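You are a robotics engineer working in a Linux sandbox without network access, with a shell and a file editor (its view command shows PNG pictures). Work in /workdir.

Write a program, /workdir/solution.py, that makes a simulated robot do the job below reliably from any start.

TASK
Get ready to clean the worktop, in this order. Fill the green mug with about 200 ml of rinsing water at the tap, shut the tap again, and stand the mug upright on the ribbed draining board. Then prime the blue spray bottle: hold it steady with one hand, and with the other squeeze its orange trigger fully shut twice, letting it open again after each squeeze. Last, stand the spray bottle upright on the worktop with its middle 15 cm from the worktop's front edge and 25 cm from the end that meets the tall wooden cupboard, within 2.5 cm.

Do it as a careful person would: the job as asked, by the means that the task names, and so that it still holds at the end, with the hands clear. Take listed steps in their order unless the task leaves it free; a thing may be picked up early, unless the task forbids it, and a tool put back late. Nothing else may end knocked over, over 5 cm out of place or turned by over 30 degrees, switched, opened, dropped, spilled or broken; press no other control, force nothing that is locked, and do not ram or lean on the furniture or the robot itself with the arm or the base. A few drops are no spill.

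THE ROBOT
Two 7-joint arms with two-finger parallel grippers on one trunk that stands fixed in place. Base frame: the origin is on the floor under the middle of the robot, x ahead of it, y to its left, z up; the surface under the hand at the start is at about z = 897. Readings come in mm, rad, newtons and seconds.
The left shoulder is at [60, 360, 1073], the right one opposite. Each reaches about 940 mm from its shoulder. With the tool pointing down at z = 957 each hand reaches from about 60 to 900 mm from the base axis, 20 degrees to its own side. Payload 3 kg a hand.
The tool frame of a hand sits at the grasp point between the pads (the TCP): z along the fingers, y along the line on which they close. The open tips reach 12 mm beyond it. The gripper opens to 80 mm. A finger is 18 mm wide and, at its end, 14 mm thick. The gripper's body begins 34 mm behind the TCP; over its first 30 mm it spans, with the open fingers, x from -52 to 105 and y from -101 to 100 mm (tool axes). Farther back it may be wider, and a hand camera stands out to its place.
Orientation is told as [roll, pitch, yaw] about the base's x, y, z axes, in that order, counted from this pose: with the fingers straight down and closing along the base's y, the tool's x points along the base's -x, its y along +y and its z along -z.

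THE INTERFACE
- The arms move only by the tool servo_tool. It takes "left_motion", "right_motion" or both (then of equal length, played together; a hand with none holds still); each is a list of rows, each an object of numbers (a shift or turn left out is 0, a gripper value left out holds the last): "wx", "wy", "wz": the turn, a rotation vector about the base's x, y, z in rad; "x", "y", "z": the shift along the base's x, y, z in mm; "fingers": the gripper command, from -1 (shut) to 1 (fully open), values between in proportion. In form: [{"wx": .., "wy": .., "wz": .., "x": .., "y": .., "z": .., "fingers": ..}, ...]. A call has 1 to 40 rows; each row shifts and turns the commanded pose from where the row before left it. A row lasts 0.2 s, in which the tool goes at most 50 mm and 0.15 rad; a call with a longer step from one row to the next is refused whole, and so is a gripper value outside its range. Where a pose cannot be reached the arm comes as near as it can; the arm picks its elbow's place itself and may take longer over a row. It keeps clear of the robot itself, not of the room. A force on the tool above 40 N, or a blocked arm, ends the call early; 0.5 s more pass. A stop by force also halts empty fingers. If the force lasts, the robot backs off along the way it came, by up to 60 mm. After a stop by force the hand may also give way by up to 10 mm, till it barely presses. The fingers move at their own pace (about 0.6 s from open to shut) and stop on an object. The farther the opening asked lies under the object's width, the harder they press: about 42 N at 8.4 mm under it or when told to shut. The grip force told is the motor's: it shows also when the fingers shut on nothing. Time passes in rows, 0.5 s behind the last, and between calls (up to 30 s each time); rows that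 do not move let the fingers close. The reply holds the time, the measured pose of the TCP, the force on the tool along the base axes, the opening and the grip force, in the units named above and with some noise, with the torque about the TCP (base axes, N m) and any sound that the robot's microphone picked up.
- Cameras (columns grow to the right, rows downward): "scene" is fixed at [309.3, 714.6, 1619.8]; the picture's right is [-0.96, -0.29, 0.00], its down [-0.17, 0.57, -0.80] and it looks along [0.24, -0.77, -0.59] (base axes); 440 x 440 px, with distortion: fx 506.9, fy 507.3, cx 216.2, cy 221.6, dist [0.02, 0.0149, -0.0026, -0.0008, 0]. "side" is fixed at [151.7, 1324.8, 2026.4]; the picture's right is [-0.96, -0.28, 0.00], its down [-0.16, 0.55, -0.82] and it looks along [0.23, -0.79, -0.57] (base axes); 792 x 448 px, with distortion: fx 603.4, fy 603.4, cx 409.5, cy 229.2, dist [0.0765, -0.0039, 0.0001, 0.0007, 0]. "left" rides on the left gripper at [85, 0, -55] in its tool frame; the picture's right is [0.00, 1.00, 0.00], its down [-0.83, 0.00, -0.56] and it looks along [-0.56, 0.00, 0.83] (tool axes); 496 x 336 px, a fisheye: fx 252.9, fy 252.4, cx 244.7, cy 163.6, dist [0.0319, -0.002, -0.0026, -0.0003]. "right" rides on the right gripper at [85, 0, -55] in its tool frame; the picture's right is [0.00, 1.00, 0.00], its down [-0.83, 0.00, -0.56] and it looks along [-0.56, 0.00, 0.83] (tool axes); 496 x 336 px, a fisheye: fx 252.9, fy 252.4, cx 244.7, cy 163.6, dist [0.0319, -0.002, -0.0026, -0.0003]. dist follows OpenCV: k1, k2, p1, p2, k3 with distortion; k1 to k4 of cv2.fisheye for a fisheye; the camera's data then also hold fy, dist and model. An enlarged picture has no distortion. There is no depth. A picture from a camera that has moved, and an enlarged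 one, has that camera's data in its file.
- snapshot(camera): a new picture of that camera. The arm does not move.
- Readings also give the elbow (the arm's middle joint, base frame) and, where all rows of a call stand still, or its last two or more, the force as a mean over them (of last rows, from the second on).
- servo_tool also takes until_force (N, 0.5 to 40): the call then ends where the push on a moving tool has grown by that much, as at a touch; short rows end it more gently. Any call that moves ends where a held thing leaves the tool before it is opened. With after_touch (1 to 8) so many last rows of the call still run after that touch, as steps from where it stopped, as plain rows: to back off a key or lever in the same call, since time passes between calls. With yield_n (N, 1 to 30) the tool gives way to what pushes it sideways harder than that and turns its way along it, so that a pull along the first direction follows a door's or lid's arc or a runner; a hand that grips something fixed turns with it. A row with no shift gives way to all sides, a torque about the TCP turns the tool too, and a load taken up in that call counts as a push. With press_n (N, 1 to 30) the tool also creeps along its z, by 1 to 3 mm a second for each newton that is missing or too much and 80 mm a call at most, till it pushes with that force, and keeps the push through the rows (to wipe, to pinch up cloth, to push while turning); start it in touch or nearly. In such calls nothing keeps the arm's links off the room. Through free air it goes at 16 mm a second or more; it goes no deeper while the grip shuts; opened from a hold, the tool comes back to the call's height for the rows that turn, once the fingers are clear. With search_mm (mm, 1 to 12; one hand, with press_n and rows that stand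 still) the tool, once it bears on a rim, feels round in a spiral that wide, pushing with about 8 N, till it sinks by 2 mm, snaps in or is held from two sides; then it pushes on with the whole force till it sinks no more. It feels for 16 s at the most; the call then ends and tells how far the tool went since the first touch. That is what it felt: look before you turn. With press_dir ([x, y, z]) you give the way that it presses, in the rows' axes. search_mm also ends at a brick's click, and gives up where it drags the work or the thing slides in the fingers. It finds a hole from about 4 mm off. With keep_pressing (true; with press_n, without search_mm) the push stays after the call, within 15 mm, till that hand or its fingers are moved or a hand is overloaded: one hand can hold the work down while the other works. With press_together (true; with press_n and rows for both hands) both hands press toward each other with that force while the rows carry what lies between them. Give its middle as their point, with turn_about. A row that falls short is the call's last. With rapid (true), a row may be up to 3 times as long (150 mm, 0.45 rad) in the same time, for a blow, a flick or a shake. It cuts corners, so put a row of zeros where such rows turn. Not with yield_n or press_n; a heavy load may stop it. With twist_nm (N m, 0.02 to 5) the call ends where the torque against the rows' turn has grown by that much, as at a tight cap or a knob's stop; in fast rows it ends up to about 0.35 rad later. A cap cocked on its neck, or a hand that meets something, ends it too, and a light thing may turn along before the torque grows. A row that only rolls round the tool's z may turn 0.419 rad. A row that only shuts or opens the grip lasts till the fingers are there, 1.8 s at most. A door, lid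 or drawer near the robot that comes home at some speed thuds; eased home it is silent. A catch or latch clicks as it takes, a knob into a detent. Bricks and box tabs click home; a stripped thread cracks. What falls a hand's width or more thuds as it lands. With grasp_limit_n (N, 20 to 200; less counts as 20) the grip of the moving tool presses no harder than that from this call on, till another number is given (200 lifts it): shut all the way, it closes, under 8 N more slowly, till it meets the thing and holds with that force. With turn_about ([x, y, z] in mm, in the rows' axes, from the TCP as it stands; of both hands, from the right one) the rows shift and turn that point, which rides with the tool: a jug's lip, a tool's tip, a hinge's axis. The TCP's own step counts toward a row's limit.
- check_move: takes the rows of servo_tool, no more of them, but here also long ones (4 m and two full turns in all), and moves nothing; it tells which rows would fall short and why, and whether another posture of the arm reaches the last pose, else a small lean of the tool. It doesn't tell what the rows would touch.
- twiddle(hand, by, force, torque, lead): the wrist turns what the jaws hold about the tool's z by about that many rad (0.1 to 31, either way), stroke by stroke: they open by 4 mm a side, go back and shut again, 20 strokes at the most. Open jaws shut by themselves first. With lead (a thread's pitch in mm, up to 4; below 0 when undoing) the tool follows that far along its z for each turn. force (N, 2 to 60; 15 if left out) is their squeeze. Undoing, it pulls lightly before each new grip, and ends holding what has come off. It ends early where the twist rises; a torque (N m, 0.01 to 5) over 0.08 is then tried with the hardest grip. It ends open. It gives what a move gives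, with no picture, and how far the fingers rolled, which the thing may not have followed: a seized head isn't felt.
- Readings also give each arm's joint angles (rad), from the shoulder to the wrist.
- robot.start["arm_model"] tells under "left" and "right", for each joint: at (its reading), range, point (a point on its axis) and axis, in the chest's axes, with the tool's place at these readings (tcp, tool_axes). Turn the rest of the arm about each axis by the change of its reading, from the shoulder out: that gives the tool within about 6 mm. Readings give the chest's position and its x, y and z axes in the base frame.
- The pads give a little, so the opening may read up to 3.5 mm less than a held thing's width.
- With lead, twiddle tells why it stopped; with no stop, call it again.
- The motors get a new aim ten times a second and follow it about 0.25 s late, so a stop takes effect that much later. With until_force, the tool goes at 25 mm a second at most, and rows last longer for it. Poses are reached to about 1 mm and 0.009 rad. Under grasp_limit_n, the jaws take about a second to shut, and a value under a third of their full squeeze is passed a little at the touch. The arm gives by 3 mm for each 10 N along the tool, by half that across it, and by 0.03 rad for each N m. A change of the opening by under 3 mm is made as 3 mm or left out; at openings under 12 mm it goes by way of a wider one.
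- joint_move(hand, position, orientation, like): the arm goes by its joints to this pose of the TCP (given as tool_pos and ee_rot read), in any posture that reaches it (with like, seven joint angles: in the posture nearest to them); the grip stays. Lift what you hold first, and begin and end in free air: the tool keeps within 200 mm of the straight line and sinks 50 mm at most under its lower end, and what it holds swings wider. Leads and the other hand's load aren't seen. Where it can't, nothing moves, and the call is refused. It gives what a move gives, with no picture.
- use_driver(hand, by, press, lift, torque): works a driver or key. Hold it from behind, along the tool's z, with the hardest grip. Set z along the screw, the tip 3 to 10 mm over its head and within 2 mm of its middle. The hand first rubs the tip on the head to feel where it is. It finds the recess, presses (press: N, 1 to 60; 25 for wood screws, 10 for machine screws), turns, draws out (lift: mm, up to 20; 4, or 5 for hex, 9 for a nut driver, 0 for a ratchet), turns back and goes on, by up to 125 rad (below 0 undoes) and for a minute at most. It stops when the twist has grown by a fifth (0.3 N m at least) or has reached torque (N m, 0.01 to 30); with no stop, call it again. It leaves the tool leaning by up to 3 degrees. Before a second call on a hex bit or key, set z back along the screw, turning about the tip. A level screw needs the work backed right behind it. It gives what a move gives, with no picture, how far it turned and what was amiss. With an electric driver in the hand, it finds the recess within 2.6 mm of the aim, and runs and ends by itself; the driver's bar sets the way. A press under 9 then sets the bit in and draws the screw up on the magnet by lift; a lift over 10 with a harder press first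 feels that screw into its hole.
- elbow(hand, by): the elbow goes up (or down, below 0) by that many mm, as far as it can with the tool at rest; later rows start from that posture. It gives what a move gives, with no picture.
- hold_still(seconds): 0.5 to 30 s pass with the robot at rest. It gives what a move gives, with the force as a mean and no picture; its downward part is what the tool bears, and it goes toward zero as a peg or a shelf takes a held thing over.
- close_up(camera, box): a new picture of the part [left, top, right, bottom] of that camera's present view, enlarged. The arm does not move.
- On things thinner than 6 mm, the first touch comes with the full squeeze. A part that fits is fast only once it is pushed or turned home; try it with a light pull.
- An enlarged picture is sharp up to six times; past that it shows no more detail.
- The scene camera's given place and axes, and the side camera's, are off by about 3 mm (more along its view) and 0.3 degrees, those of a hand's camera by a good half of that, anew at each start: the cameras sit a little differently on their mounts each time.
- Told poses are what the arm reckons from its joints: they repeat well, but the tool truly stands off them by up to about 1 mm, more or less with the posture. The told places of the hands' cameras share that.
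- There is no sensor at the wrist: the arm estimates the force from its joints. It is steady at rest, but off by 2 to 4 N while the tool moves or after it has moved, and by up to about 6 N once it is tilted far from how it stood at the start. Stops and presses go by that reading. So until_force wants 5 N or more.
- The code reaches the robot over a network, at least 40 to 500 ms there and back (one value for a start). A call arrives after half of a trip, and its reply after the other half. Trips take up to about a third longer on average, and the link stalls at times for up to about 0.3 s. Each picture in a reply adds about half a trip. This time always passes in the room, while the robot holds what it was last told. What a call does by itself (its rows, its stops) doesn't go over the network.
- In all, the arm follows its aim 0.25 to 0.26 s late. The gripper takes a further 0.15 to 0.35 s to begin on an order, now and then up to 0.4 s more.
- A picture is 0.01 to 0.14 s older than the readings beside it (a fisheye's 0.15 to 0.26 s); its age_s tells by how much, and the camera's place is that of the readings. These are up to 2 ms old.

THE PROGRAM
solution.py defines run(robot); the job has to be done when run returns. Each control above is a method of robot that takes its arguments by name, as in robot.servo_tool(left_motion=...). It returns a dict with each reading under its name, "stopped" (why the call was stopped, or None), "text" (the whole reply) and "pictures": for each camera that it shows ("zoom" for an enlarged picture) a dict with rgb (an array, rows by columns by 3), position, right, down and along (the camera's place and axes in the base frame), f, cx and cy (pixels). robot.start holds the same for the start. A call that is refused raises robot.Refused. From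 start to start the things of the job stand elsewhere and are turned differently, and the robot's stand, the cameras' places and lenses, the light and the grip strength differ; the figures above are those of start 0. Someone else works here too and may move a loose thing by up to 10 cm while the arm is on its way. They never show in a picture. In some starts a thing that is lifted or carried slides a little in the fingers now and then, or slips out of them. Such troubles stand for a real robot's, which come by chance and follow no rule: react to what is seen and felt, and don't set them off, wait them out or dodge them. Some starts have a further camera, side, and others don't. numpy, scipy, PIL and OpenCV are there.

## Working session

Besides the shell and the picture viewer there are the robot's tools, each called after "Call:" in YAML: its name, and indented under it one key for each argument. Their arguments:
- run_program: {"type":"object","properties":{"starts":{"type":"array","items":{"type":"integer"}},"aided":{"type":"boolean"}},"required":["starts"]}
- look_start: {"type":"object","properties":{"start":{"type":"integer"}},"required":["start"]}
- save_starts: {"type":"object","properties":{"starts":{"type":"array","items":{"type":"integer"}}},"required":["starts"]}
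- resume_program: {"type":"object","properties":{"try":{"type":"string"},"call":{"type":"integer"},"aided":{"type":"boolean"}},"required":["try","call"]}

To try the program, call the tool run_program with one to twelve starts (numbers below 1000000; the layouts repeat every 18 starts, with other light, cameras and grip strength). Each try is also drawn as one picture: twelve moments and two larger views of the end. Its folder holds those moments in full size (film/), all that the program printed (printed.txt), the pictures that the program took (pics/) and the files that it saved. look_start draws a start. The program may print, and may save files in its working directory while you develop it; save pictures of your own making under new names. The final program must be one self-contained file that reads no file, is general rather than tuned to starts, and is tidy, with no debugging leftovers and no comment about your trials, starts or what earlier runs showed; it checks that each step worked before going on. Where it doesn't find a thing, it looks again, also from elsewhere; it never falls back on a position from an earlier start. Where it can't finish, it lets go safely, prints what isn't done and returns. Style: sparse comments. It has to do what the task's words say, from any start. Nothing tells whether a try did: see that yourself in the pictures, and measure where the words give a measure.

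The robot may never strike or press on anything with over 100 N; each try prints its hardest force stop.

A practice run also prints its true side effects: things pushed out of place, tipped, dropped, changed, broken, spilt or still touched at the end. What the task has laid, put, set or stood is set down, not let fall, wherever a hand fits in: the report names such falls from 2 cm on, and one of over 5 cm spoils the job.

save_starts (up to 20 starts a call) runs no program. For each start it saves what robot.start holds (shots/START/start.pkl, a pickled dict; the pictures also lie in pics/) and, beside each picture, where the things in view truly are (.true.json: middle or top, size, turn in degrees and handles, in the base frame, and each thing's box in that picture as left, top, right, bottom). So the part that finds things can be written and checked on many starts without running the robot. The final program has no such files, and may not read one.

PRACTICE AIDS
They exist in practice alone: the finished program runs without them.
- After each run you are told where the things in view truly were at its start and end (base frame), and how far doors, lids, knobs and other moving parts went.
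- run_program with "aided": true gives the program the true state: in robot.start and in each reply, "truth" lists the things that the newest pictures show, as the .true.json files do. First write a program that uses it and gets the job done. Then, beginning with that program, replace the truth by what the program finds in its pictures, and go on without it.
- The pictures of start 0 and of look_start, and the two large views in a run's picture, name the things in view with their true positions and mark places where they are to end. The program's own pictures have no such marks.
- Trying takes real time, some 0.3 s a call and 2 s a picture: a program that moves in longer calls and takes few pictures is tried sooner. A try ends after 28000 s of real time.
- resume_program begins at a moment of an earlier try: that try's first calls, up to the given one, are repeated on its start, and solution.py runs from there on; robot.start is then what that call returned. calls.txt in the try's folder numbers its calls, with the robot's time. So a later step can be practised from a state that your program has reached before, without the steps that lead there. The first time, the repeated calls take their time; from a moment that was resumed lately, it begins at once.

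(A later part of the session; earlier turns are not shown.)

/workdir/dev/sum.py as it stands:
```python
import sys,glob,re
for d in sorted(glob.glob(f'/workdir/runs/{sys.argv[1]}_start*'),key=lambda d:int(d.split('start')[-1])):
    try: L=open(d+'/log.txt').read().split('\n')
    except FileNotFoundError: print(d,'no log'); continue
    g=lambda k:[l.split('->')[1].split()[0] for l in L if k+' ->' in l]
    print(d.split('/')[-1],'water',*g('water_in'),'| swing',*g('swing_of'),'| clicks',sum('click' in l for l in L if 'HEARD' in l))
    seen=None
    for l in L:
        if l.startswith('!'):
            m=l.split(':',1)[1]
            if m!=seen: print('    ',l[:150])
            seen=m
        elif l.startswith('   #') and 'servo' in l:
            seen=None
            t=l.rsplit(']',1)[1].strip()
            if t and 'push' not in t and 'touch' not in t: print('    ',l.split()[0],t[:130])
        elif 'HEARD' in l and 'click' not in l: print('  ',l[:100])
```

Call:
run_program:
  starts: [1,2,3,5,6,7,8,14]
  aided: true

```text
start 1: the program ran to its end; ended at 258 s after 131 calls; force stops 0; side effects: none; picture: runs/009_start1/film.png
truly, at the start (base frame, mm): mug middle [390.0, -181.0, 947.0], turned 15.0 degrees; draining board top [760.0, 225.0, 892.0], turned -90.0 degrees; spray bottle middle [460.0, 133.0, 1035.0], turned 90.0 degrees; spray bottle trigger middle [460.0, 97.0, 1125.0], turned to -0.0 degrees (shut 0.0, open 20.0); worktop middle [675.0, 698.0, 881.0], turned -90.0 degrees; saucepan lid middle [813.0, 533.0, 1019.0], turned 125.0 degrees; cooker hood high fan button middle [604.0, 436.0, 1562.0], slid to -0.0 (shut 0.0, open 2.0); front ring knob middle [613.0, 541.0, 913.0], turned to 0.0 degrees (shut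 0.0, open 270.0); tap lever middle [897.0, 11.0, 1041.0], turned to -0.0 degrees (shut 0.0, open 28.0); saucepan middle [765.0, 601.0, 953.0], turned 125.0 degrees; tap temperature dome middle [929.0, 14.0, 1018.0], turned to 0.0 degrees (shut -45.0, open 45.0)
truly, at the end (base frame, mm): mug middle [725.0, 196.0, 940.0], turned -138.0 degrees; draining board top [760.0, 225.0, 892.0], turned -90.0 degrees; spray bottle middle [401.0, -197.0, 1035.0], turned 87.0 degrees; spray bottle trigger middle [400.0, -234.0, 1125.0], turned to -0.0 degrees (shut 0.0, open 20.0); worktop middle [675.0, 698.0, 881.0], turned -90.0 degrees; cooker hood high fan button middle [604.0, 436.0, 1562.0], slid to -0.0 (shut 0.0, open 2.0)
truly, parts that move: spray bottle trigger turns from 0 (shut) to 20 (open) degrees: -0 at the start, -0 to 20 on the way, -0 at the end; cooker hood high fan button slides from 0 (shut) to 2 (open) mm: -0 at the start, -0 to -0 on the way, -0 at the end; front ring knob turns from 0 (shut) to 270 (open) degrees: 0 at the start, 0 to 0 on the way, 0 at the end; tap lever turns from 0 (shut) to 28 (open) degrees: -0 at the start, -0 to -0 on the way, -0 at the end; tap temperature dome turns from -45 (shut) to 45 (open) degrees: 0 at the start, -2.2 to 0 on the way, -2 at the end; back ring knob turns from 0 (shut) to 270 (open) degrees: 0 at the start, 0 to 0 on the way, 0 at the end; tap spout turns from 0 (shut) to 62 (open) degrees: 45 at the start, 45 to 45 on the way, 45 at the end; washing-up liquid pump slides from 0 (shut) to 7 (open) mm: -0 at the start, -0 to -0 on the way, -0 at the end
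Done: 196 ml

start 2: the program ran to its end; ended at 249 s after 135 calls; force stops 0; side effects: none; picture: runs/009_start2/film.png
truly, at the start (base frame, mm): mug middle [407.0, -240.0, 947.0], turned -105.0 degrees; draining board top [760.0, 175.0, 892.0], turned -90.0 degrees; spray bottle middle [433.0, 20.0, 1035.0], turned 90.0 degrees; spray bottle trigger middle [433.0, -16.0, 1125.0], turned to -0.0 degrees (shut 0.0, open 20.0); worktop middle [675.0, 648.0, 881.0], turned -90.0 degrees
truly, at the end (base frame, mm): mug middle [743.0, 165.0, 940.0], turned -149.0 degrees; draining board top [760.0, 175.0, 892.0], turned -90.0 degrees; spray bottle middle [399.0, -247.0, 1035.0], turned 86.0 degrees; spray bottle trigger middle [396.0, -284.0, 1125.0], turned to -0.0 degrees (shut 0.0, open 20.0); worktop middle [675.0, 648.0, 881.0], turned -90.0 degrees
truly, parts that move: spray bottle trigger turns from 0 (shut) to 20 (open) degrees: -0 at the start, -0 to 20 on the way, -0 at the end; front ring knob turns from 0 (shut) to 270 (open) degrees: 0 at the start, 0 to 0 on the way, 0 at the end; back ring knob turns from 0 (shut) to 270 (open) degrees: 0 at the start, 0 to 0 on the way, 0 at the end; tap lever turns from 0 (shut) to 28 (open) degrees: -0 at the start, -0 to -0 on the way, -0 at the end; tap spout turns from 0 (shut) to 62 (open) degrees: 45 at the start, 45 to 45 on the way, 45 at the end; tap temperature dome turns from -45 (shut) to 45 (open) degrees: 0 at the start, -1.2 to 0 on the way, -0.9 at the end; washing-up liquid pump slides from 0 (shut) to 7 (open) mm: -0 at the start, -0 to -0 on the way, -0 at the end
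Done: 200 ml

start 3: the program ran to its end; ended at 304 s after 154 calls; force stops 0; side effects: none; picture: runs/009_start3/film.png
truly, at the start (base frame, mm): mug middle [364.0, -190.0, 947.0], turned -116.0 degrees; draining board top [760.0, 225.0, 892.0], turned -90.0 degrees; spray bottle middle [428.0, 121.0, 1035.0], turned 90.0 degrees; spray bottle trigger middle [428.0, 85.0, 1125.0], turned to -0.0 degrees (shut 0.0, open 20.0); worktop middle [675.0, 699.0, 881.0], turned -90.0 degrees; tap lever middle [897.0, 11.0, 1041.0], turned to -0.0 degrees (shut 0.0, open 28.0); cooker hood high fan button middle [604.0, 437.0, 1562.0], slid to -0.0 (shut 0.0, open 2.0); saucepan lid middle [813.0, 533.0, 1019.0], turned 125.0 degrees; tap temperature dome middle [929.0, 14.0, 1018.0], turned to 0.0 degrees (shut -45.0, open 45.0); front ring knob middle [613.0, 541.0, 913.0], turned to 0.0 degrees (shut 0.0, open 270.0); cooker hood low fan button middle [604.0, 472.0, 1562.0], slid to -0.0 (shut 0.0, open 2.0); tap spout middle [881.0, -22.0, 971.0], turned to 45.0 degrees (shut 0.0, open 62.0)
truly, at the end (base frame, mm): mug middle [732.0, 221.0, 940.0], turned 116.0 degrees; draining board top [760.0, 225.0, 892.0], turned -90.0 degrees; spray bottle middle [398.0, -207.0, 1035.0], turned 83.0 degrees; spray bottle trigger middle [394.0, -243.0, 1125.0], turned to -0.0 degrees (shut 0.0, open 20.0); worktop middle [675.0, 699.0, 881.0], turned -90.0 degrees; cooker hood high fan button middle [604.0, 437.0, 1562.0], slid to -0.0 (shut 0.0, open 2.0); cooker hood low fan button middle [604.0, 472.0, 1562.0], slid to -0.0 (shut 0.0, open 2.0); cooker hood light button middle [604.0, 522.0, 1562.0], slid to -0.0 (shut 0.0, open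 2.0)
truly, parts that move: spray bottle trigger turns from 0 (shut) to 20 (open) degrees: -0 at the start, -0 to 20 on the way, -0 at the end; tap lever turns from 0 (shut) to 28 (open) degrees: -0 at the start, -0 to -0 on the way, -0 at the end; cooker hood high fan button slides from 0 (shut) to 2 (open) mm: -0 at the start, -0 to -0 on the way, -0 at the end; tap temperature dome turns from -45 (shut) to 45 (open) degrees: 0 at the start, -3.2 to 0 on the way, -3.2 at the end; front ring knob turns from 0 (shut) to 270 (open) degrees: 0 at the start, 0 to 0 on the way, 0 at the end; cooker hood low fan button slides from 0 (shut) to 2 (open) mm: -0 at the start, -0 to -0 on the way, -0 at the end; tap spout turns from 0 (shut) to 62 (open) degrees: 45 at the start, 45 to 45 on the way, 45 at the end; cooker hood light button slides from 0 (shut) to 2 (open) mm: -0 at the start, -0 to -0 on the way, -0 at the end
Trying the mug again: the fingers missed the mug's wall
Done: 202 ml

start 5: the program ran to its end; ended at 278 s after 130 calls; force stops 0; side effects: none; picture: runs/009_start5/film.png
truly, at the start (base frame, mm): mug middle [452.0, -132.0, 947.0], turned -19.0 degrees; draining board top [760.0, 225.0, 892.0], turned -90.0 degrees; spray bottle middle [447.0, 157.0, 1035.0], turned 90.0 degrees; spray bottle trigger middle [447.0, 121.0, 1125.0], turned to -0.0 degrees (shut 0.0, open 20.0); worktop middle [675.0, 699.0, 881.0], turned -90.0 degrees; cooker hood high fan button middle [604.0, 437.0, 1562.0], slid to -0.0 (shut 0.0, open 2.0); cooker hood low fan button middle [604.0, 472.0, 1562.0], slid to -0.0 (shut 0.0, open 2.0); cooker hood light button middle [604.0, 522.0, 1562.0], slid to -0.0 (shut 0.0, open 2.0);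 saucepan lid middle [813.0, 533.0, 1019.0], turned 125.0 degrees; tap lever middle [897.0, 11.0, 1041.0], turned to -0.0 degrees (shut 0.0, open 28.0)
truly, at the end (base frame, mm): mug middle [731.0, 188.0, 940.0], turned -126.0 degrees; draining board top [760.0, 225.0, 892.0], turned -90.0 degrees; spray bottle middle [401.0, -199.0, 1035.0], turned 85.0 degrees; spray bottle trigger middle [398.0, -236.0, 1125.0], turned to -0.0 degrees (shut 0.0, open 20.0); worktop middle [675.0, 699.0, 881.0], turned -90.0 degrees; cooker hood high fan button middle [604.0, 437.0, 1562.0], slid to -0.0 (shut 0.0, open 2.0); cooker hood low fan button middle [604.0, 472.0, 1562.0], slid to -0.0 (shut 0.0, open 2.0); cooker hood light button middle [604.0, 522.0, 1562.0], slid to -0.0 (shut 0.0, open 2.0)
truly, parts that move: spray bottle trigger turns from 0 (shut) to 20 (open) degrees: -0 at the start, -0 to 20 on the way, -0 at the end; cooker hood high fan button slides from 0 (shut) to 2 (open) mm: -0 at the start, -0 to -0 on the way, -0 at the end; cooker hood low fan button slides from 0 (shut) to 2 (open) mm: -0 at the start, -0 to -0 on the way, -0 at the end; cooker hood light button slides from 0 (shut) to 2 (open) mm: -0 at the start, -0 to -0 on the way, -0 at the end; tap lever turns from 0 (shut) to 28 (open) degrees: -0 at the start, -0 to 0.1 on the way, 0.1 at the end; front ring knob turns from 0 (shut) to 270 (open) degrees: 0 at the start, 0 to 0 on the way, 0 at the end; back ring knob turns from 0 (shut) to 270 (open) degrees: 0 at the start, 0 to 0 on the way, 0 at the end; tap spout turns from 0 (shut) to 62 (open) degrees: 45 at the start, 45 to 45 on the way, 45 at the end
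Done: 203 ml

start 6: the program ran to its end; ended at 259 s after 138 calls; force stops 0; side effects: none; picture: runs/009_start6/film.png
truly, at the start (base frame, mm): mug middle [373.0, -97.0, 947.0], turned -122.0 degrees; draining board top [760.0, 225.0, 892.0], turned -90.0 degrees; spray bottle middle [431.0, 78.0, 1035.0], turned 90.0 degrees; spray bottle trigger middle [431.0, 42.0, 1125.0], turned to -0.0 degrees (shut 0.0, open 20.0); worktop middle [675.0, 699.0, 881.0], turned -90.0 degrees; tap lever middle [897.0, 11.0, 1041.0], turned to -0.0 degrees (shut 0.0, open 28.0)
truly, at the end (base frame, mm): mug middle [705.0, 188.0, 940.0], turned -161.0 degrees; draining board top [760.0, 225.0, 892.0], turned -90.0 degrees; spray bottle middle [401.0, -195.0, 1035.0], turned 84.0 degrees; spray bottle trigger middle [397.0, -231.0, 1125.0], turned to -0.0 degrees (shut 0.0, open 20.0); worktop middle [675.0, 699.0, 881.0], turned -90.0 degrees
truly, parts that move: spray bottle trigger turns from 0 (shut) to 20 (open) degrees: -0 at the start, -0 to 20 on the way, -0 at the end; tap lever turns from 0 (shut) to 28 (open) degrees: -0 at the start, -0 to -0 on the way, -0 at the end; front ring knob turns from 0 (shut) to 270 (open) degrees: 0 at the start, 0 to 0 on the way, 0 at the end; back ring knob turns from 0 (shut) to 270 (open) degrees: 0 at the start, 0 to 0 on the way, 0 at the end; tap spout turns from 0 (shut) to 62 (open) degrees: 45 at the start, 45 to 45 on the way, 45 at the end; tap temperature dome turns from -45 (shut) to 45 (open) degrees: 0 at the start, -1.2 to 0 on the way, -0.7 at the end; washing-up liquid pump slides from 0 (shut) to 7 (open) mm: -0 at the start, -0 to -0 on the way, -0 at the end
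Done: 200 ml

start 7: the program crashed; ended at 139 s after 60 calls; force stops 0; side effects: spray is still touched; picture: runs/009_start7/film.png
truly, at the start (base frame, mm): mug middle [414.0, -239.0, 947.0], turned 75.0 degrees; draining board top [760.0, 225.0, 892.0], turned -90.0 degrees; spray bottle middle [491.0, 161.0, 1035.0], turned 90.0 degrees; spray bottle trigger middle [491.0, 125.0, 1125.0], turned to -0.0 degrees (shut 0.0, open 20.0); worktop middle [675.0, 699.0, 881.0], turned -90.0 degrees; cooker hood high fan button middle [604.0, 437.0, 1562.0], slid to -0.0 (shut 0.0, open 2.0); cooker hood low fan button middle [604.0, 472.0, 1562.0], slid to -0.0 (shut 0.0, open 2.0); saucepan lid middle [813.0, 533.0, 1019.0], turned 125.0 degrees; cooker hood light button middle [604.0, 522.0, 1562.0], slid to -0.0 (shut 0.0, open 2.0); front ring knob middle [613.0, 541.0, 913.0], turned to 0.0 degrees (shut 0.0, open 270.0); tap lever middle [897.0, 11.0, 1041.0], turned to -0.0 degrees (shut 0.0, open 28.0); saucepan middle [765.0, 601.0, 953.0], turned 125.0 degrees; tap spout middle [881.0, -22.0, 971.0], turned to 45.0 degrees (shut 0.0, open 62.0)
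truly, at the end (base frame, mm): mug middle [709.0, -224.0, 803.0], turned 180.0 degrees; draining board top [760.0, 225.0, 892.0], turned -90.0 degrees; spray bottle middle [465.0, 358.0, 1035.0], turned 88.0 degrees; spray bottle trigger middle [464.0, 322.0, 1125.0], turned to -0.0 degrees (shut 0.0, open 20.0); worktop middle [675.0, 699.0, 881.0], turned -90.0 degrees; front ring knob middle [613.0, 541.0, 913.0], turned to 0.0 degrees (shut 0.0, open 270.0); back ring knob middle [613.0, 661.0, 913.0], turned to 0.0 degrees (shut 0.0, open 270.0); saucepan lid middle [813.0, 533.0, 1019.0], turned 125.0 degrees; saucepan middle [765.0, 601.0, 953.0], turned 125.0 degrees
truly, parts that move: spray bottle trigger turns from 0 (shut) to 20 (open) degrees: -0 at the start, -0 to -0 on the way, -0 at the end; cooker hood high fan button slides from 0 (shut) to 2 (open) mm: -0 at the start, -0 to -0 on the way, -0 at the end; cooker hood low fan button slides from 0 (shut) to 2 (open) mm: -0 at the start, -0 to -0 on the way, -0 at the end; cooker hood light button slides from 0 (shut) to 2 (open) mm: -0 at the start, -0 to -0 on the way, -0 at the end; front ring knob turns from 0 (shut) to 270 (open) degrees: 0 at the start, 0 to 0 on the way, 0 at the end; tap lever turns from 0 (shut) to 28 (open) degrees: -0 at the start, -0 to -0 on the way, -0 at the end; tap spout turns from 0 (shut) to 62 (open) degrees: 45 at the start, 45 to 45 on the way, 45 at the end; back ring knob turns from 0 (shut) to 270 (open) degrees: 0 at the start, 0 to 0 on the way, 0 at the end
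st recent call last):
  File "solution.py", line 969, in bring_mug
    self.carry_mug(ways)
    ~~~~~~~~~~~~~~^^^^^^
  File "solution.py", line 1233, in g
    try: r = fn(*a, **k)
             ~~^^^^^^^^^
  File "solution.py", line 944, in carry_mug
    heading, goal, goal_heading = self.approach(arm, options, mug, PINCH_OPENING).choice
                                  ~~~~~~~~~~~~~^^^^^^^^^^^^^^^^^^^^^^^^^^^^^^^^^^
  File "solution.py", line 1233, in g
    try: r = fn(*a, **k)
             ~~^^^^^^^^^
  File "solution.py", line 801, in approach
    raise Failed(f"the {arm.side} arm has no clear way")
<run_path>.Failed: the right arm has no clear way

During handling of the above exception, another exception occurred:

Traceback (most recent call last):
  File "solution.py", line 1258, in run
    try: _run(robot)
         ~~~~^^^^^^^
  File "solution.py", line 1190, in run
    job.run()
    ~~~~~~~^^
  File "solution.py", line 1178, in run
    self.fill_mug()
    ~~~~~~~~~~~~~^^
  File "solution.py", line 1006, in fill_mug
    self.bring_mug(self.ways_to_tap(), self.under_spout)
    ~~~~~~~~~~~~~~^^^^^^^^^^^^^^^^^^^^^^^^^^^^^^^^^^^^^^
  File "solution.py", line 972, in bring_mug
    self.let_go(self.right)
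    ~~~~~~~~~~~^^^^^^^^^^^^
  File "solution.py", line 1233, in g
    try: r = fn(*a, **k)
             ~~^^^^^^^^^
  File "solution.py", line 1169, in let_go
    arm.grip(max(arm.opening + 15, PINCH_OPENING))
    ~~~~~~~~^^^^^^^^^^^^^^^^^^^^^^^^^^^^^^^^^^^^^^
  File "solution.py", line 675, in grip
    self.play([{"fingers": opening / 40 - 1}])
    ~~~~~~~~~^^^^^^^^^^^^^^^^^^^^^^^^^^^^^^^^^
  File "solution.py", line 628, in play
    stopped = self.call("servo_tool", **{f"{self.side}_motion": rows[first:first + 40]}, **options)["stopped"]
              ~~~~~~~~~^^^^^^^^^^^^^^^^^^^^^^^^^^^^^^^^^^^^^^^^^^^^^^^^^^^^^^^^^^^^^^^^^^^^^^^^^^^^
  File "solution.py", line 1217, in _c
    r = _call(self, name, **a); _N[0] += 1
  File "solution.py", line 596, in call
    reply = getattr(self.robot, name)(**arguments)
Refused: 1.375 is not a number from -1 to 1

start 8: the program ran to its end; ended at 325 s after 148 calls; force stops 0; side effects: none; picture: runs/009_start8/film.png
truly, at the start (base frame, mm): mug middle [466.0, -178.0, 947.0], turned 73.0 degrees; draining board top [760.0, 225.0, 892.0], turned -90.0 degrees; spray bottle middle [485.0, 103.0, 1035.0], turned 90.0 degrees; worktop middle [675.0, 698.0, 881.0], turned -90.0 degrees; tap lever middle [897.0, 11.0, 1041.0], turned to -0.0 degrees (shut 0.0, open 28.0); tap spout middle [881.0, -23.0, 971.0], turned to 45.0 degrees (shut 0.0, open 62.0); tap temperature dome middle [929.0, 14.0, 1018.0], turned to 0.0 degrees (shut -45.0, open 45.0)
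truly, at the end (base frame, mm): mug middle [751.0, 218.0, 940.0], turned 51.0 degrees; draining board top [760.0, 225.0, 892.0], turned -90.0 degrees; spray bottle middle [400.0, -197.0, 1035.0], turned 80.0 degrees; spray bottle trigger middle [394.0, -233.0, 1125.0], turned to -0.0 degrees (shut 0.0, open 20.0); worktop middle [675.0, 698.0, 881.0], turned -90.0 degrees; cooker hood high fan button middle [604.0, 436.0, 1562.0], slid to -0.0 (shut 0.0, open 2.0); cooker hood low fan button middle [604.0, 471.0, 1562.0], slid to -0.0 (shut 0.0, open 2.0); cooker hood light button middle [604.0, 521.0, 1562.0], slid to -0.0 (shut 0.0, open 2.0)
truly, parts that move: tap lever turns from 0 (shut) to 28 (open) degrees: -0 at the start, -0 to -0 on the way, -0 at the end; tap spout turns from 0 (shut) to 62 (open) degrees: 45 at the start, 45 to 45 on the way, 45 at the end; tap temperature dome turns from -45 (shut) to 45 (open) degrees: 0 at the start, -2.1 to 0 on the way, -2.1 at the end; cooker hood high fan button slides from 0 (shut) to 2 (open) mm: -0 at the start, -0 to -0 on the way, -0 at the end; cooker hood low fan button slides from 0 (shut) to 2 (open) mm: -0 at the start, -0 to -0 on the way, -0 at the end; cooker hood light button slides from 0 (shut) to 2 (open) mm: -0 at the start, -0 to -0 on the way, -0 at the end; spray bottle trigger turns from 0 (shut) to 20 (open) degrees: -0 at the start, -0 to 20 on the way, -0 at the end; front ring knob turns from 0 (shut) to 270 (open) degrees: 0 at the start, 0 to 0 on the way, 0 at the end
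Trying the spray bottle again: the left hand did not arrive (stopped in row 10 (left hand): the held thing left the tool; the commanded pose is now the measured one)
Done: 197 ml

start 14: the program crashed; ended at 100 s after 54 calls; force stops 0; side effects: spray is still touched; picture: runs/009_start14/film.png
truly, at the start (base frame, mm): mug middle [411.0, -135.0, 947.0], turned -17.0 degrees; draining board top [810.0, 225.0, 892.0], turned -90.0 degrees; spray bottle middle [500.0, 182.0, 1035.0], turned 90.0 degrees; spray bottle trigger middle [500.0, 146.0, 1125.0], turned to -0.0 degrees (shut 0.0, open 20.0); worktop middle [725.0, 699.0, 881.0], turned -90.0 degrees; saucepan lid middle [863.0, 533.0, 1019.0], turned 125.0 degrees; front ring knob middle [663.0, 541.0, 913.0], turned to 0.0 degrees (shut 0.0, open 270.0)
truly, at the end (base frame, mm): mug middle [794.0, -148.0, 803.0], turned -125.0 degrees; draining board top [810.0, 225.0, 892.0], turned -90.0 degrees; spray bottle middle [470.0, 357.0, 1035.0], turned 87.0 degrees; spray bottle trigger middle [468.0, 320.0, 1125.0], turned to -0.0 degrees (shut 0.0, open 20.0); worktop middle [725.0, 699.0, 881.0], turned -90.0 degrees; front ring knob middle [663.0, 541.0, 913.0], turned to 0.0 degrees (shut 0.0, open 270.0); tap spout middle [931.0, -22.0, 971.0], turned to 45.0 degrees (shut 0.0, open 62.0); dishwasher program dial middle [313.0, 487.0, 782.0], turned to 0.0 degrees (shut 0.0, open 240.0); tap lever middle [947.0, 11.0, 1041.0], turned to -0.0 degrees (shut 0.0, open 28.0); tap temperature dome middle [979.0, 14.0, 1018.0], turned to 0.0 degrees (shut -45.0, open 45.0); back ring knob middle [663.0, 661.0, 913.0], turned to 0.0 degrees (shut 0.0, open 270.0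); washing-up liquid pump middle [1102.0, -184.0, 1080.0], slid to -0.0 (shut 0.0, open 7.0); pump collar middle [1108.0, -187.0, 990.0], turned -96.0 degrees; saucepan middle [815.0, 601.0, 953.0], turned 125.0 degrees; saucepan lid middle [863.0, 533.0, 1019.0], turned 125.0 degrees; washing-up liquid bottle middle [1108.0, -187.0, 979.0], turned -96.0 degrees
truly, parts that move: spray bottle trigger turns from 0 (shut) to 20 (open) degrees: -0 at the start, -0 to -0 on the way, -0 at the end; front ring knob turns from 0 (shut) to 270 (open) degrees: 0 at the start, 0 to 0 on the way, 0 at the end; dishwasher program dial turns from 0 (shut) to 240 (open) degrees: 0 at the start, 0 to 0 on the way, 0 at the end; back ring knob turns from 0 (shut) to 270 (open) degrees: 0 at the start, 0 to 0 on the way, 0 at the end; tap lever turns from 0 (shut) to 28 (open) degrees: -0 at the start, -0 to -0 on the way, -0 at the end; tap spout turns from 0 (shut) to 62 (open) degrees: 45 at the start, 45 to 45 on the way, 45 at the end; tap temperature dome turns from -45 (shut) to 45 (open) degrees: 0 at the start, 0 to 0 on the way, 0 at the end; washing-up liquid pump slides from 0 (shut) to 7 (open) mm: -0 at the start, -0 to -0 on the way, -0 at the end
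Trying the tap again: the right arm has no clear way
Traceback (most recent call last):
  File "solution.py", line 1015, in fill_mug
    self.run_tap(seconds - 0.4 + 1e-3)
    ~~~~~~~~~~~~^^^^^^^^^^^^^^^^^^^^^^
  File "solution.py", line 1233, in g
    try: r = fn(*a, **k)
             ~~^^^^^^^^^
  File "solution.py", line 986, in run_tap
    self.approach(arm, [Option(0, [off], [grip, lever_pose(worktop, LEVER_LIFT)])], opening=50.0)
    ~~~~~~~~~~~~~^^^^^^^^^^^^^^^^^^^^^^^^^^^^^^^^^^^^^^^^^^^^^^^^^^^^^^^^^^^^^^^^^^^^^^^^^^^^^^^^
  File "solution.py", line 1233, in g
    try: r = fn(*a, **k)
             ~~^^^^^^^^^
  File "solution.py", line 801, in approach
    raise Failed(f"the {arm.side} arm has no clear way")
<run_path>.Failed: the right arm has no clear way

During handling of the above exception, another exception occurred:

Traceback (most recent call last):
  File "solution.py", line 1258, in run
    try: _run(robot)
         ~~~~^^^^^^^
  File "solution.py", line 1190, in run
    job.run()
    ~~~~~~~^^
  File "solution.py", line 1178, in run
    self.fill_mug()
    ~~~~~~~~~~~~~^^
  File "solution.py", line 1018, in fill_mug
    self.let_go(self.right)
    ~~~~~~~~~~~^^^^^^^^^^^^
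  File "solution.py", line 1233, in g
    try: r = fn(*a, **k)
             ~~^^^^^^^^^
  File "solution.py", line 1169, in let_go
    arm.grip(max(arm.opening + 15, PINCH_OPENING))
    ~~~~~~~~^^^^^^^^^^^^^^^^^^^^^^^^^^^^^^^^^^^^^^
  File "solution.py", line 675, in grip
    self.play([{"fingers": opening / 40 - 1}])
    ~~~~~~~~~^^^^^^^^^^^^^^^^^^^^^^^^^^^^^^^^^
  File "solution.py", line 628, in play
    stopped = self.call("servo_tool", **{f"{self.side}_motion": rows[first:first + 40]}, **options)["stopped"]
              ~~~~~~~~~^^^^^^^^^^^^^^^^^^^^^^^^^^^^^^^^^^^^^^^^^^^^^^^^^^^^^^^^^^^^^^^^^^^^^^^^^^^^
  File "solution.py", line 1217, in _c
    r = _call(self, name, **a); _N[0] += 1
  File "solution.py", line 596, in call
    reply = getattr(self.robot, name)(**arguments)
Refused: 1.37 is not a number from -1 to 1
```

```bash
cd /workdir; python dev/sum.py 009; grep -h "worktop (" runs/009_start*/log.txt | paste - - | cut -c1-150
```

```text
009_start1 water 0.0 118.8 194.0 194.0 196.0 | swing 38.8 4.3 | clicks 2
     #25 stopped in row 10 (left hand): the force on the tool changed by as much as was asked; the commanded pose now lies on the row's lin
     #26 stopped in row 4 (left hand): the force on the tool changed by as much as was asked; the commanded pose now lies on the row's line
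     #49 stopped in row 13 (right hand): the force on the tool changed by as much as was asked; the commanded pose now lies on the row's li
     #92 stopped in row 10 (right hand): the force on the tool changed by as much as was asked; the commanded pose now lies on the row's li
     #93 stopped in row 6 (right hand): the force on the tool changed by as much as was asked; the commanded pose now lies on the row's lin
     #101 stopped in row 4 (left hand): the force on the tool changed by as much as was asked; the commanded pose now lies on the row's line
     #124 stopped in row 4 (left hand): the force on the tool changed by as much as was asked; the commanded pose now lies on the row's line
009_start2 water 0.0 112.8 199.9 198.9 199.9 | swing 37.2 5.2 | clicks 2
     #31 stopped in row 12 (left hand): the force on the tool changed by as much as was asked; the commanded pose now lies on the row's lin
     #54 stopped in row 5 (right hand): the force on the tool changed by as much as was asked; the commanded pose now lies on the row's lin
     #97 stopped in row 12 (right hand): the force on the tool changed by as much as was asked; the commanded pose now lies on the row's li
     #105 stopped in row 3 (left hand): the force on the tool changed by as much as was asked; the commanded pose now lies on the row's line
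     #128 stopped in row 12 (left hand): the force on the tool changed by as much as was asked; the commanded pose now lies on the row's lin
009_start3 water 0.0 111.8 198.9 198.9 201.9 | swing 37.6 2.6 | clicks 2
     #31 stopped in row 12 (left hand): the force on the tool changed by as much as was asked; the commanded pose now lies on the row's lin
     ! carry_mug: the fingers missed the mug's wall
     #71 stopped in row 14 (right hand): the force on the tool changed by as much as was asked; the commanded pose now lies on the row's li
     #114 stopped in row 12 (right hand): the force on the tool changed by as much as was asked; the commanded pose now lies on the row's li
     #124 stopped in row 12 (left hand): the force on the tool changed by as much as was asked; the commanded pose now lies on the row's lin
     #147 stopped in row 12 (left hand): the force on the tool changed by as much as was asked; the commanded pose now lies on the row's lin
009_start5 water 0.0 108.9 201.9 200.9 202.9 | swing 37.1 2.1 | clicks 2
     #25 stopped in row 7 (left hand): the force on the tool changed by as much as was asked; the commanded pose now lies on the row's line
     #26 stopped in row 4 (left hand): the force on the tool changed by as much as was asked; the commanded pose now lies on the row's line
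     #49 stopped in row 13 (right hand): the force on the tool changed by as much as was asked; the commanded pose now lies on the row's li
     #92 stopped in row 12 (right hand): the force on the tool changed by as much as was asked; the commanded pose now lies on the row's li
     #100 stopped in row 12 (left hand): the force on the tool changed by as much as was asked; the commanded pose now lies on the row's lin
     #123 stopped in row 4 (left hand): the force on the tool changed by as much as was asked; the commanded pose now lies on the row's line
009_start6 water 0.0 121.7 198.9 198.9 199.9 | swing 38.2 6.2 | clicks 2
     #31 stopped in row 7 (left hand): the force on the tool changed by as much as was asked; the commanded pose now lies on the row's line
     #32 stopped in row 3 (left hand): the force on the tool changed by as much as was asked; the commanded pose now lies on the row's line
     #55 stopped in row 10 (right hand): the force on the tool changed by as much as was asked; the commanded pose now lies on the row's li
     #56 stopped in row 5 (right hand): the force on the tool changed by as much as was asked; the commanded pose now lies on the row's lin
     #99 stopped in row 10 (right hand): the force on the tool changed by as much as was asked; the commanded pose now lies on the row's li
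     #100 stopped in row 5 (right hand): the force on the tool changed by as much as was asked; the commanded pose now lies on the row's lin
     #108 stopped in row 3 (left hand): the force on the tool changed by as much as was asked; the commanded pose now lies on the row's line
     #131 stopped in row 13 (left hand): the force on the tool changed by as much as was asked; the commanded pose now lies on the row's lin
009_start7 water | swing 37.1 0.6 | clicks 0
     #25 stopped in row 12 (left hand): the force on the tool changed by as much as was asked; the commanded pose now lies on the row's lin
     #48 stopped in row 32 (right hand): the arm was blocked; the commanded pose is now the measured one
     ! carry_mug: the right hand did not arrive (stopped in row 32 (right hand): the arm was blocked; the commanded pose is now the measured one)
     #50 stopped in row 35 (right hand): the arm was blocked (forearm on something outside); the commanded pose is now the measured one
     #52 stopped in row 6 (right hand): the arm was blocked; the commanded pose is now the measured one
     ! approach: the right arm has no clear way
009_start8 water 0.0 119.8 196.0 196.0 197.0 | swing 38.3 3.3 | clicks 2
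     #24 stopped in row 10 (left hand): the held thing left the tool; the commanded pose is now the measured one
     #42 stopped in row 10 (left hand): the force on the tool changed by as much as was asked; the commanded pose now lies on the row's lin
     #43 stopped in row 4 (left hand): the force on the tool changed by as much as was asked; the commanded pose now lies on the row's line
     #66 stopped in row 15 (right hand): the force on the tool changed by as much as was asked; the commanded pose now lies on the row's li
     #109 stopped in row 10 (right hand): the force on the tool changed by as much as was asked; the commanded pose now lies on the row's li
     #110 stopped in row 5 (right hand): the force on the tool changed by as much as was asked; the commanded pose now lies on the row's lin
     #118 stopped in row 13 (left hand): the force on the tool changed by as much as was asked; the commanded pose now lies on the row's lin
     #141 stopped in row 4 (left hand): the force on the tool changed by as much as was asked; the commanded pose now lies on the row's line
009_start14 water 0.0 | swing 37.6 2.1 | clicks 0
     #25 stopped in row 12 (left hand): the force on the tool changed by as much as was asked; the commanded pose now lies on the row's lin
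     #48 stopped in row 14 (right hand): the force on the tool changed by as much as was asked; the commanded pose now lies on the row's li
     ! approach: the right arm has no clear way
  worktop (array([ 249.5, -451.3,    0. ]), np.float64(0.02))	  worktop (array([ 250.2, -452.3,    0. ]), np.float64(0.32))
  worktop (array([ 302.7, -451.6,    0. ]), np.float64(-0.02))	  worktop (array([ 300.3, -452.6,    0. ]), np.float64(0.1))
  worktop (array([ 250.3, -500.5,    0. ]), np.float64(0.04))	  worktop (array([ 250.4, -501.5,    0. ]), np.float64(0.24))
  worktop (array([ 250.8, -450.2,    0. ]), np.float64(-0.04))	  worktop (array([ 250.4, -452.2,    0. ]), np.float64(0.11))
  worktop (array([ 250.5, -453. ,    0. ]), np.float64(0.03))	  worktop (array([ 251.3, -453.9,    0. ]), np.float64(0.11))
  worktop (array([ 251., -448.,    0.]), np.float64(0.05))	  worktop (array([ 251.1, -448.8,    0. ]), np.float64(0.17))
  worktop (array([ 251.5, -451.9,    0. ]), np.float64(0.02))	  worktop (array([ 252.4, -453.3,    0. ]), np.float64(0.1))
  worktop (array([ 251.2, -451.8,    0. ]), np.float64(0.13))	  worktop (array([ 252.2, -453.3,    0. ]), np.float64(0.31))
```

```bash
cd /workdir; sed -n '/^find_tap/,$p' runs/009_start7/log.txt | cut -c1-190 | tail -32; echo; tail -14 runs/009_start14/log.txt | cut -c1-190
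```

```text
   #42 close_up r TRUTH mug [ 409.1 -257.4  947. ] h75 t0 bot [ 465.1  361.5 1035. ] h-92 t0 trig -0.0
  fit_mug -> P([ 410.  -256.3  901.1] h84)
   #43 t86 r servo n6 p[ 372.4 -262.2 1020. ] e0.4 w35.7 g0.0 F[-1.1  0.6 -1. ] q[ 0.4 -0.6  0.1  2.8 -0.5  1.   1.9] 
   #44 rest w35.7 F[-1.2  0.5 -0.9]
   #45 close_up r TRUTH mug [ 409.1 -257.4  947. ] h75 t0 bot [ 465.1  361.5 1035. ] h-92 t0 trig -0.0
  fit_mug -> P([ 410.5 -256.6  900.5] h81)
   #46 t90 r servo n10 p[ 377.1 -272.   980.9] e0.3 w35.7 g0.0 F[-0.4  1.3 -0.3] q[ 0.3 -0.5  0.1  2.9 -0.5  0.9  2. ] 
   #47 t92 r servo n1 p[ 377.3 -271.4  981.1] e0.5 w6.1 g41.6 F[0.5 2.7 1.1] q[ 0.3 -0.5  0.1  2.9 -0.5  0.9  2. ] 
   #48 t99 r servo n32 p[ 747.1 -247.7 1005.8] e153.9 w6.1 g42.2 F[ 0.7  1.9 -2.4] q[ 0.1  0.4  0.   1.9  0.5  0.5 -0.9] stopped in row 32 (right hand): the arm was blocked; the commanded po
! carry_mug: the right hand did not arrive (stopped in row 32 (right hand): the arm was blocked; the commanded pose is now the measured one)
let_go
   #49 t108 r servo n40 p[ 747.4 -247.7  925. ] e119.2 w6.1 g41.9 F[ 0.1  1.3 -1.9] q[ 0.1  0.5  0.1  1.9  0.6  0.4 -1. ] 
   #50 t116 r servo n40 p[ 745.3 -244.4  858.4] e52.7 w6.1 g41.4 F[-0.2 -0.6 -3.5] q[ 0.1  0.6  0.1  1.9  0.7  0.3 -1.1] stopped in row 35 (right hand): the arm was blocked (forearm on somet
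   #51 t118 r servo n1 p[ 745.4 -244.6  858.4] e0.2 w36.0 g0.0 F[1.  0.2 1.4] q[ 0.1  0.6  0.1  1.9  0.7  0.3 -1.2] 
   #52 t120 r servo n6 p[ 734.2 -253.2  884.6] e15.2 w36.0 g0.0 F[0.7 1.6 0.9] q[ 0.1  0.5  0.1  2.   0.7  0.3 -1.1] stopped in row 6 (right hand): the arm was blocked; the commanded pose is
find_mug
   #53 t123 r servo n14 p[ 426.3 -257.1 1242.8] e0.7 w80.0 g0.0 F[ 2.7 -0.1 -1. ] q[ 0.3 -0.3 -0.1  2.   0.1  1.8  0.3] 
  approach -> opt(0.0,None) cpu0.0
   #54 rest w80.0 F[ 1.8 -0.7  0.4]
   #55 close_up r TRUTH mug [ 728. -224.  803.] h180 t0 bot [ 465.1  361.5 1035. ] h-92 t0 trig -0.0
  fit_mug -> None
   #56 t127 r servo n5 p[ 391.5 -192.1 1321. ] e1.5 w80.0 g0.0 F[-0.2  0.1 -0.9] q[ 0.4 -0.5  0.1  1.9  0.1  1.8  0.4] 
  approach -> opt(0.0,None) cpu0.0
   #57 rest w80.0 F[-0.2 -0.9 -1.2]
   #58 snapshot r TRUTH mug [ 728. -224.  803.] h180 t0 bot [ 465.1  361.5 1035. ] h-92 t0 trig -0.0
  spot_of -> [ 684.  -222.6  756. ]
   #59 close_up r TRUTH mug [ 728. -224.  803.] h180 t0 bot [ 465.1  361.5 1035. ] h-92 t0 trig -0.0
  fit_mug -> P([ 725.1 -225.7  760.3] h168)
carry_mug
! approach: the right arm has no clear way
! carry_mug: the right arm has no clear way
let_go

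   #48 t91 r servo n20 p[ 825.5 -161.1  839.2] e16.2 w6.3 g29.1 F[ 0.7 -0.4 -1.1] q[ 0.5  0.9 -0.3  1.4  0.9  0.5 -1.1] stopped in row 14 (right hand): the force on the tool changed by as mu
   #49 t93 r servo n1 p[ 825.6 -161.1  839.3] e0.1 w36.3 g0.1 F[ 1.  -0.3  0.6] q[ 0.5  0.9 -0.3  1.4  0.9  0.5 -1.1] 
   #50 t96 r servo n11 p[ 794.6 -232.9  941.8] e0.9 w36.3 g0.1 F[ 0.8 -0.3  0.9] q[ 0.4  0.6 -0.3  1.7  0.8  0.6 -1.1] 
find_mug
   #51 t98 r servo n7 p[ 698.3 -151.4 1077.6] e0.6 w79.8 g0.1 F[-0.1  0.3 -0.7] q[ 1.   0.4 -0.7  1.7  0.2  1.  -0. ] 
  approach -> opt(0.0,None) cpu0.0
   #52 rest w79.8 F[-0.3  0.1 -0.7]
   #53 close_up r TRUTH mug [ 804.9 -132.4  803. ] h-125 t0 bot [ 470.2  360.5 1035. ] h-93 t0 lev -0.0 dome 0.0 trig -0.0
  fit_mug -> P([ 803.9 -133.6  757.3] h-129)
  water_in -> 0.0
run_tap 3.9
! approach: the right arm has no clear way
! run_tap: the right arm has no clear way
let_go
```

```bash
cd /workdir; for s in 1 6; do grep -B1 "as much as was asked" runs/009_start$s/log.txt | grep servo | sed 's/ q\[.*\] stopped in/ STOP/; s/ q\[.*//; s/(.*//' | cut -c1-110; done; grep -m1 "as much as" runs/009_start1/log.txt | sed 's/.*stopped/stopped/'; echo; sed -n '/^carry_mug/,/^let_go/p' runs/009_start3/log.txt | head -22| cut -c1-130; echo;  grep -B3 -A14 "left the tool" runs/009_start8/log.txt | cut -c1-130 | head -24
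```

```text
   #24 t40 l servo n19 p[ 460.2  383.8 1013.8] e0.6 w54.4 g30.3 F[ 0.2  0.1 -9.9]
   #25 t42 l servo n19 p[ 460.4  384.7 1003.2] e17.2 w54.4 g30.0 F[-0.6  0.1 -7. ] STOP row 10 
   #26 t44 l servo n12 p[ 460.4  384.7 1002.9] e16.9 w54.4 g30.7 F[-0.7  0.  -7.7] STOP row 4 
   #48 t87 r servo n20 p[ 779.  -162.8  852.3] e1.8 w6.0 g29.6 F[ 0.6  0.3 -2.2]
   #49 t90 r servo n20 p[ 779.  -163.7  839. ] e16.2 w6.0 g29.6 F[2. 1. 0.] STOP row 13 
   #91 t178 r servo n38 p[750.3 175.6 986.8] e2.6 w6.0 g29.9 F[ 2.8  1.3 -3.4]
   #92 t180 r servo n20 p[750.7 175.4 978.2] e19.3 w6.0 g29.9 F[2.7 1.5 0. ] STOP row 10 
   #93 t182 r servo n13 p[750.9 174.7 977.7] e18.7 w6.0 g30.2 F[ 1.7 -0.1 -1.6] STOP row 6 
   #100 t198 l servo n26 p[ 467.    52.  1016.4] e2.9 w55.6 g30.0 F[-0.3  3.9  1.2]
   #101 t200 l servo n19 p[ 466.9   51.9 1016.4] e30.4 w55.6 g30.1 F[ 0.8  1.  -6.6] STOP row 4 
   #123 t246 l servo n21 p[ 402.6 -176.9 1015.9] e2.6 w55.4 g30.7 F[0.7 2.2 2.3]
   #124 t247 l servo n19 p[ 402.6 -177.4 1015.8] e29.8 w55.4 g30.6 F[-0.2 -0.1 -1.8] STOP row 4 
   #30 t45 l servo n23 p[ 464.3  384.6 1013.8] e0.9 w54.6 g22.6 F[-1.3  1.7 -5.7]
   #31 t47 l servo n19 p[ 464.7  385.3 1007.9] e22.0 w54.6 g22.9 F[-1.4  2.3 -3.6] STOP row 7 
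   #32 t48 l servo n15 p[ 464.7  385.6 1007.5] e21.5 w54.6 g23.0 F[-1.7  2.5 -4.8] STOP row 3 
   #54 t86 r servo n20 p[ 779.6 -159.5  851.9] e2.4 w6.1 g23.2 F[ 0.7  0.9 -3.1]
   #55 t88 r servo n20 p[ 779.8 -160.6  843.1] e20.4 w6.1 g23.1 F[ 0.1  0.7 -1.2] STOP row 10 
   #56 t90 r servo n14 p[ 779.7 -160.8  843.3] e20.3 w6.1 g23.6 F[-1.   3.  -0.8] STOP row 5 
   #98 t180 r servo n36 p[742.7 165.6 987. ] e2.1 w6.1 g23.5 F[ 0.6  0.8 -4.9]
   #99 t182 r servo n20 p[742.6 165.2 979.4] e20.5 w6.1 g22.7 F[-0.6  2.1 -2. ] STOP row 10 
   #100 t184 r servo n14 p[742.4 165.3 979.3] e20.3 w6.1 g22.8 F[ 0.1  1.2 -1.2] STOP row 5 
   #107 t201 l servo n26 p[ 468.7   53.3 1016.6] e2.6 w55.4 g22.7 F[-1.1  3.8  6.4]
   #108 t202 l servo n19 p[ 468.3   53.3 1016.6] e30.6 w55.4 g23.1 F[-0.7  3.2 -1.8] STOP row 3 
   #130 t246 l servo n20 p[ 403.2 -176.  1014. ] e1.8 w55.2 g22.7 F[-1.2  1.5 -6.5]
   #131 t249 l servo n19 p[ 403.2 -176.4 1000.3] e14.5 w55.2 g23.0 F[-0.4  1.5 -3.2] STOP row 13 
stopped in row 10 (left hand): the force on the tool changed by as much as was asked; the commanded pose now lies on the row's line, as far along as the tool got

carry_mug
   #44 t72 r servo n18 p[ 465.2 -205.8 1086.4] e1.1 w36.5 g0.2 F[0.7 0.  0.2] q[ 0.7 -0.3 -0.5  2.4  0.3  1.2 -1.9] 
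  approach -> opt(1.2,(np.float64(115.60600239211476), array([ 751.9, -133.4,  756. ]), np.float64(40.60600239211475))) cpu0.9
   #45 rest w36.5 F[1.2 0.8 0.1]
   #46 close_up r TRUTH mug [ 372.3 -172.9  947. ] h-116 t0 bot [ 463.1  359.5 1035. ] h-92 t0 trig -0.0
  fit_mug -> P([ 371.8 -173.5  900.5] h-114)
   #47 t76 r servo n6 p[ 408.7 -166.9 1020.6] e1.2 w36.5 g0.0 F[ 1.7 -0.7 -0.1] q[ 0.8 -0.4 -0.4  2.6  0.4  1.  -1.9] 
   #48 rest w36.5 F[ 1.7 -0.7 -0.1]
   #49 close_up r TRUTH mug [ 351.9 -245.2  947. ] h-118 t0 bot [ 463.1  359.5 1035. ] h-92 t0 trig -0.0
  fit_mug -> None
   #50 t80 r servo n10 p[ 403.4 -156.7  981.4] e1.7 w36.5 g0.0 F[ 1.3 -0.7 -1.6] q[ 0.8 -0.3 -0.4  2.7  0.5  0.9 -2. ] 
   #51 t81 r servo n1 p[ 403.5 -156.7  981.4] e1.6 w0.0 g25.5 F[ 1.3 -0.6 -1.6] q[ 0.8 -0.3 -0.4  2.7  0.5  0.9 -2. ] 
! carry_mug: the fingers missed the mug's wall
let_go
carry_mug
   #61 t100 r servo n23 p[ 438.3 -200.  1085.6] e2.2 w35.8 g0.0 F[-0.3 -0.4 -0.4] q[ 0.8 -0.2 -0.5  2.2  0.2  1.5 -2.5] 
  approach -> opt(2.0,(np.float64(160.60600239211476), array([ 751.9, -133.4,  756. ]), np.float64(40.60600239211475))) cpu1.6
   #62 rest w35.8 F[-1.2 -1.  -1.5]
   #63 close_up r TRUTH mug [ 351.9 -245.2  947. ] h-118 t0 bot [ 463.1  359.5 1035. ] h-92 t0 trig -0.0
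  fit_mug -> P([ 350.3 -245.8  900.9] h-9)
   #64 t104 r servo n6 p[ 371.9 -213.7 1019.6] e1.6 w35.8 g0.1 F[ 1.9 -0.6 -1.1] q[ 0.8 -0.4 -0.5  2.5  0.1  1.3 -2.5] 
   #65 rest w35.8 F[ 2.1 -0.6 -0.6]

  fit_bottle -> P([488.9 103.7 900. ] h-82)
   #22 t41 l servo n15 p[ 485.2  128.5 1000.3] e0.9 w80.0 g0.1 F[ 1.4  0.9 -1.3] q[ 1.1 -0.1 -0.9  2.5  1.4  1.  -2.4] 
   #23 t43 l servo n1 p[ 485.   128.6 1000.3] e1.0 w55.0 g20.0 F[ 1.6  1.4 -1.6] q[ 1.1 -0.1 -0.9  2.5  1.4  1.  -2.4] 
   #24 t46 l servo n21 p[ 477.8  211.9 1014.3] e172.7 w0.0 g4.5 F[ 2.3  1.1 -2.4] q[ 1.  -0.2 -1.   2.6  1.2  1.1 -2.3] stopped in
let_go
   #25 t48 l servo n1 p[ 477.8  211.9 1014.2] e0.1 w79.8 g0.1 F[ 2.4  1.  -2.1] q[ 1.  -0.2 -1.   2.6  1.2  1.1 -2.3] 
   #26 t51 l servo n11 p[ 474.2  331.6 1059.2] e1.1 w79.8 g0.1 F[ 2.8  0.7 -0.6] q[ 0.8 -0.4 -1.1  2.5  0.8  1.3 -2.2] 
take_bottle
find_bottle
   #27 t54 l servo n10 p[ 328.7  379.7 1289.9] e1.3 w79.8 g0.0 F[ 0.7  0.2 -1.8] q[ 0.  -1.  -0.1  2.3  0.1  1.6 -0.9] 
  approach -> opt(0.0,None) cpu0.0
   #28 rest w79.8 F[ 0.9  0.1 -1.8]
   #29 snapshot l TRUTH mug [ 460.4 -196.2  947. ] h73 t0 bot [ 480.   148.5 1035. ] h-90 t0 trig -0.0
  spot_of -> [489.1 130.  900. ]
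   #30 t58 l servo n5 p[ 367.6  270.5 1294. ] e1.2 w79.8 g0.1 F[ 0.8  0.5 -0.6] q[ 0.1 -0.9  0.   2.3  0.3  1.5 -0.8] 
  approach -> opt(0.0,None) cpu0.0
   #31 rest w79.8 F[ 0.6  1.1 -0.8]
   #32 close_up l TRUTH mug [ 460.4 -196.2  947. ] h73 t0 bot [ 480.   148.5 1035. ] h-90 t0 trig -0.0
```

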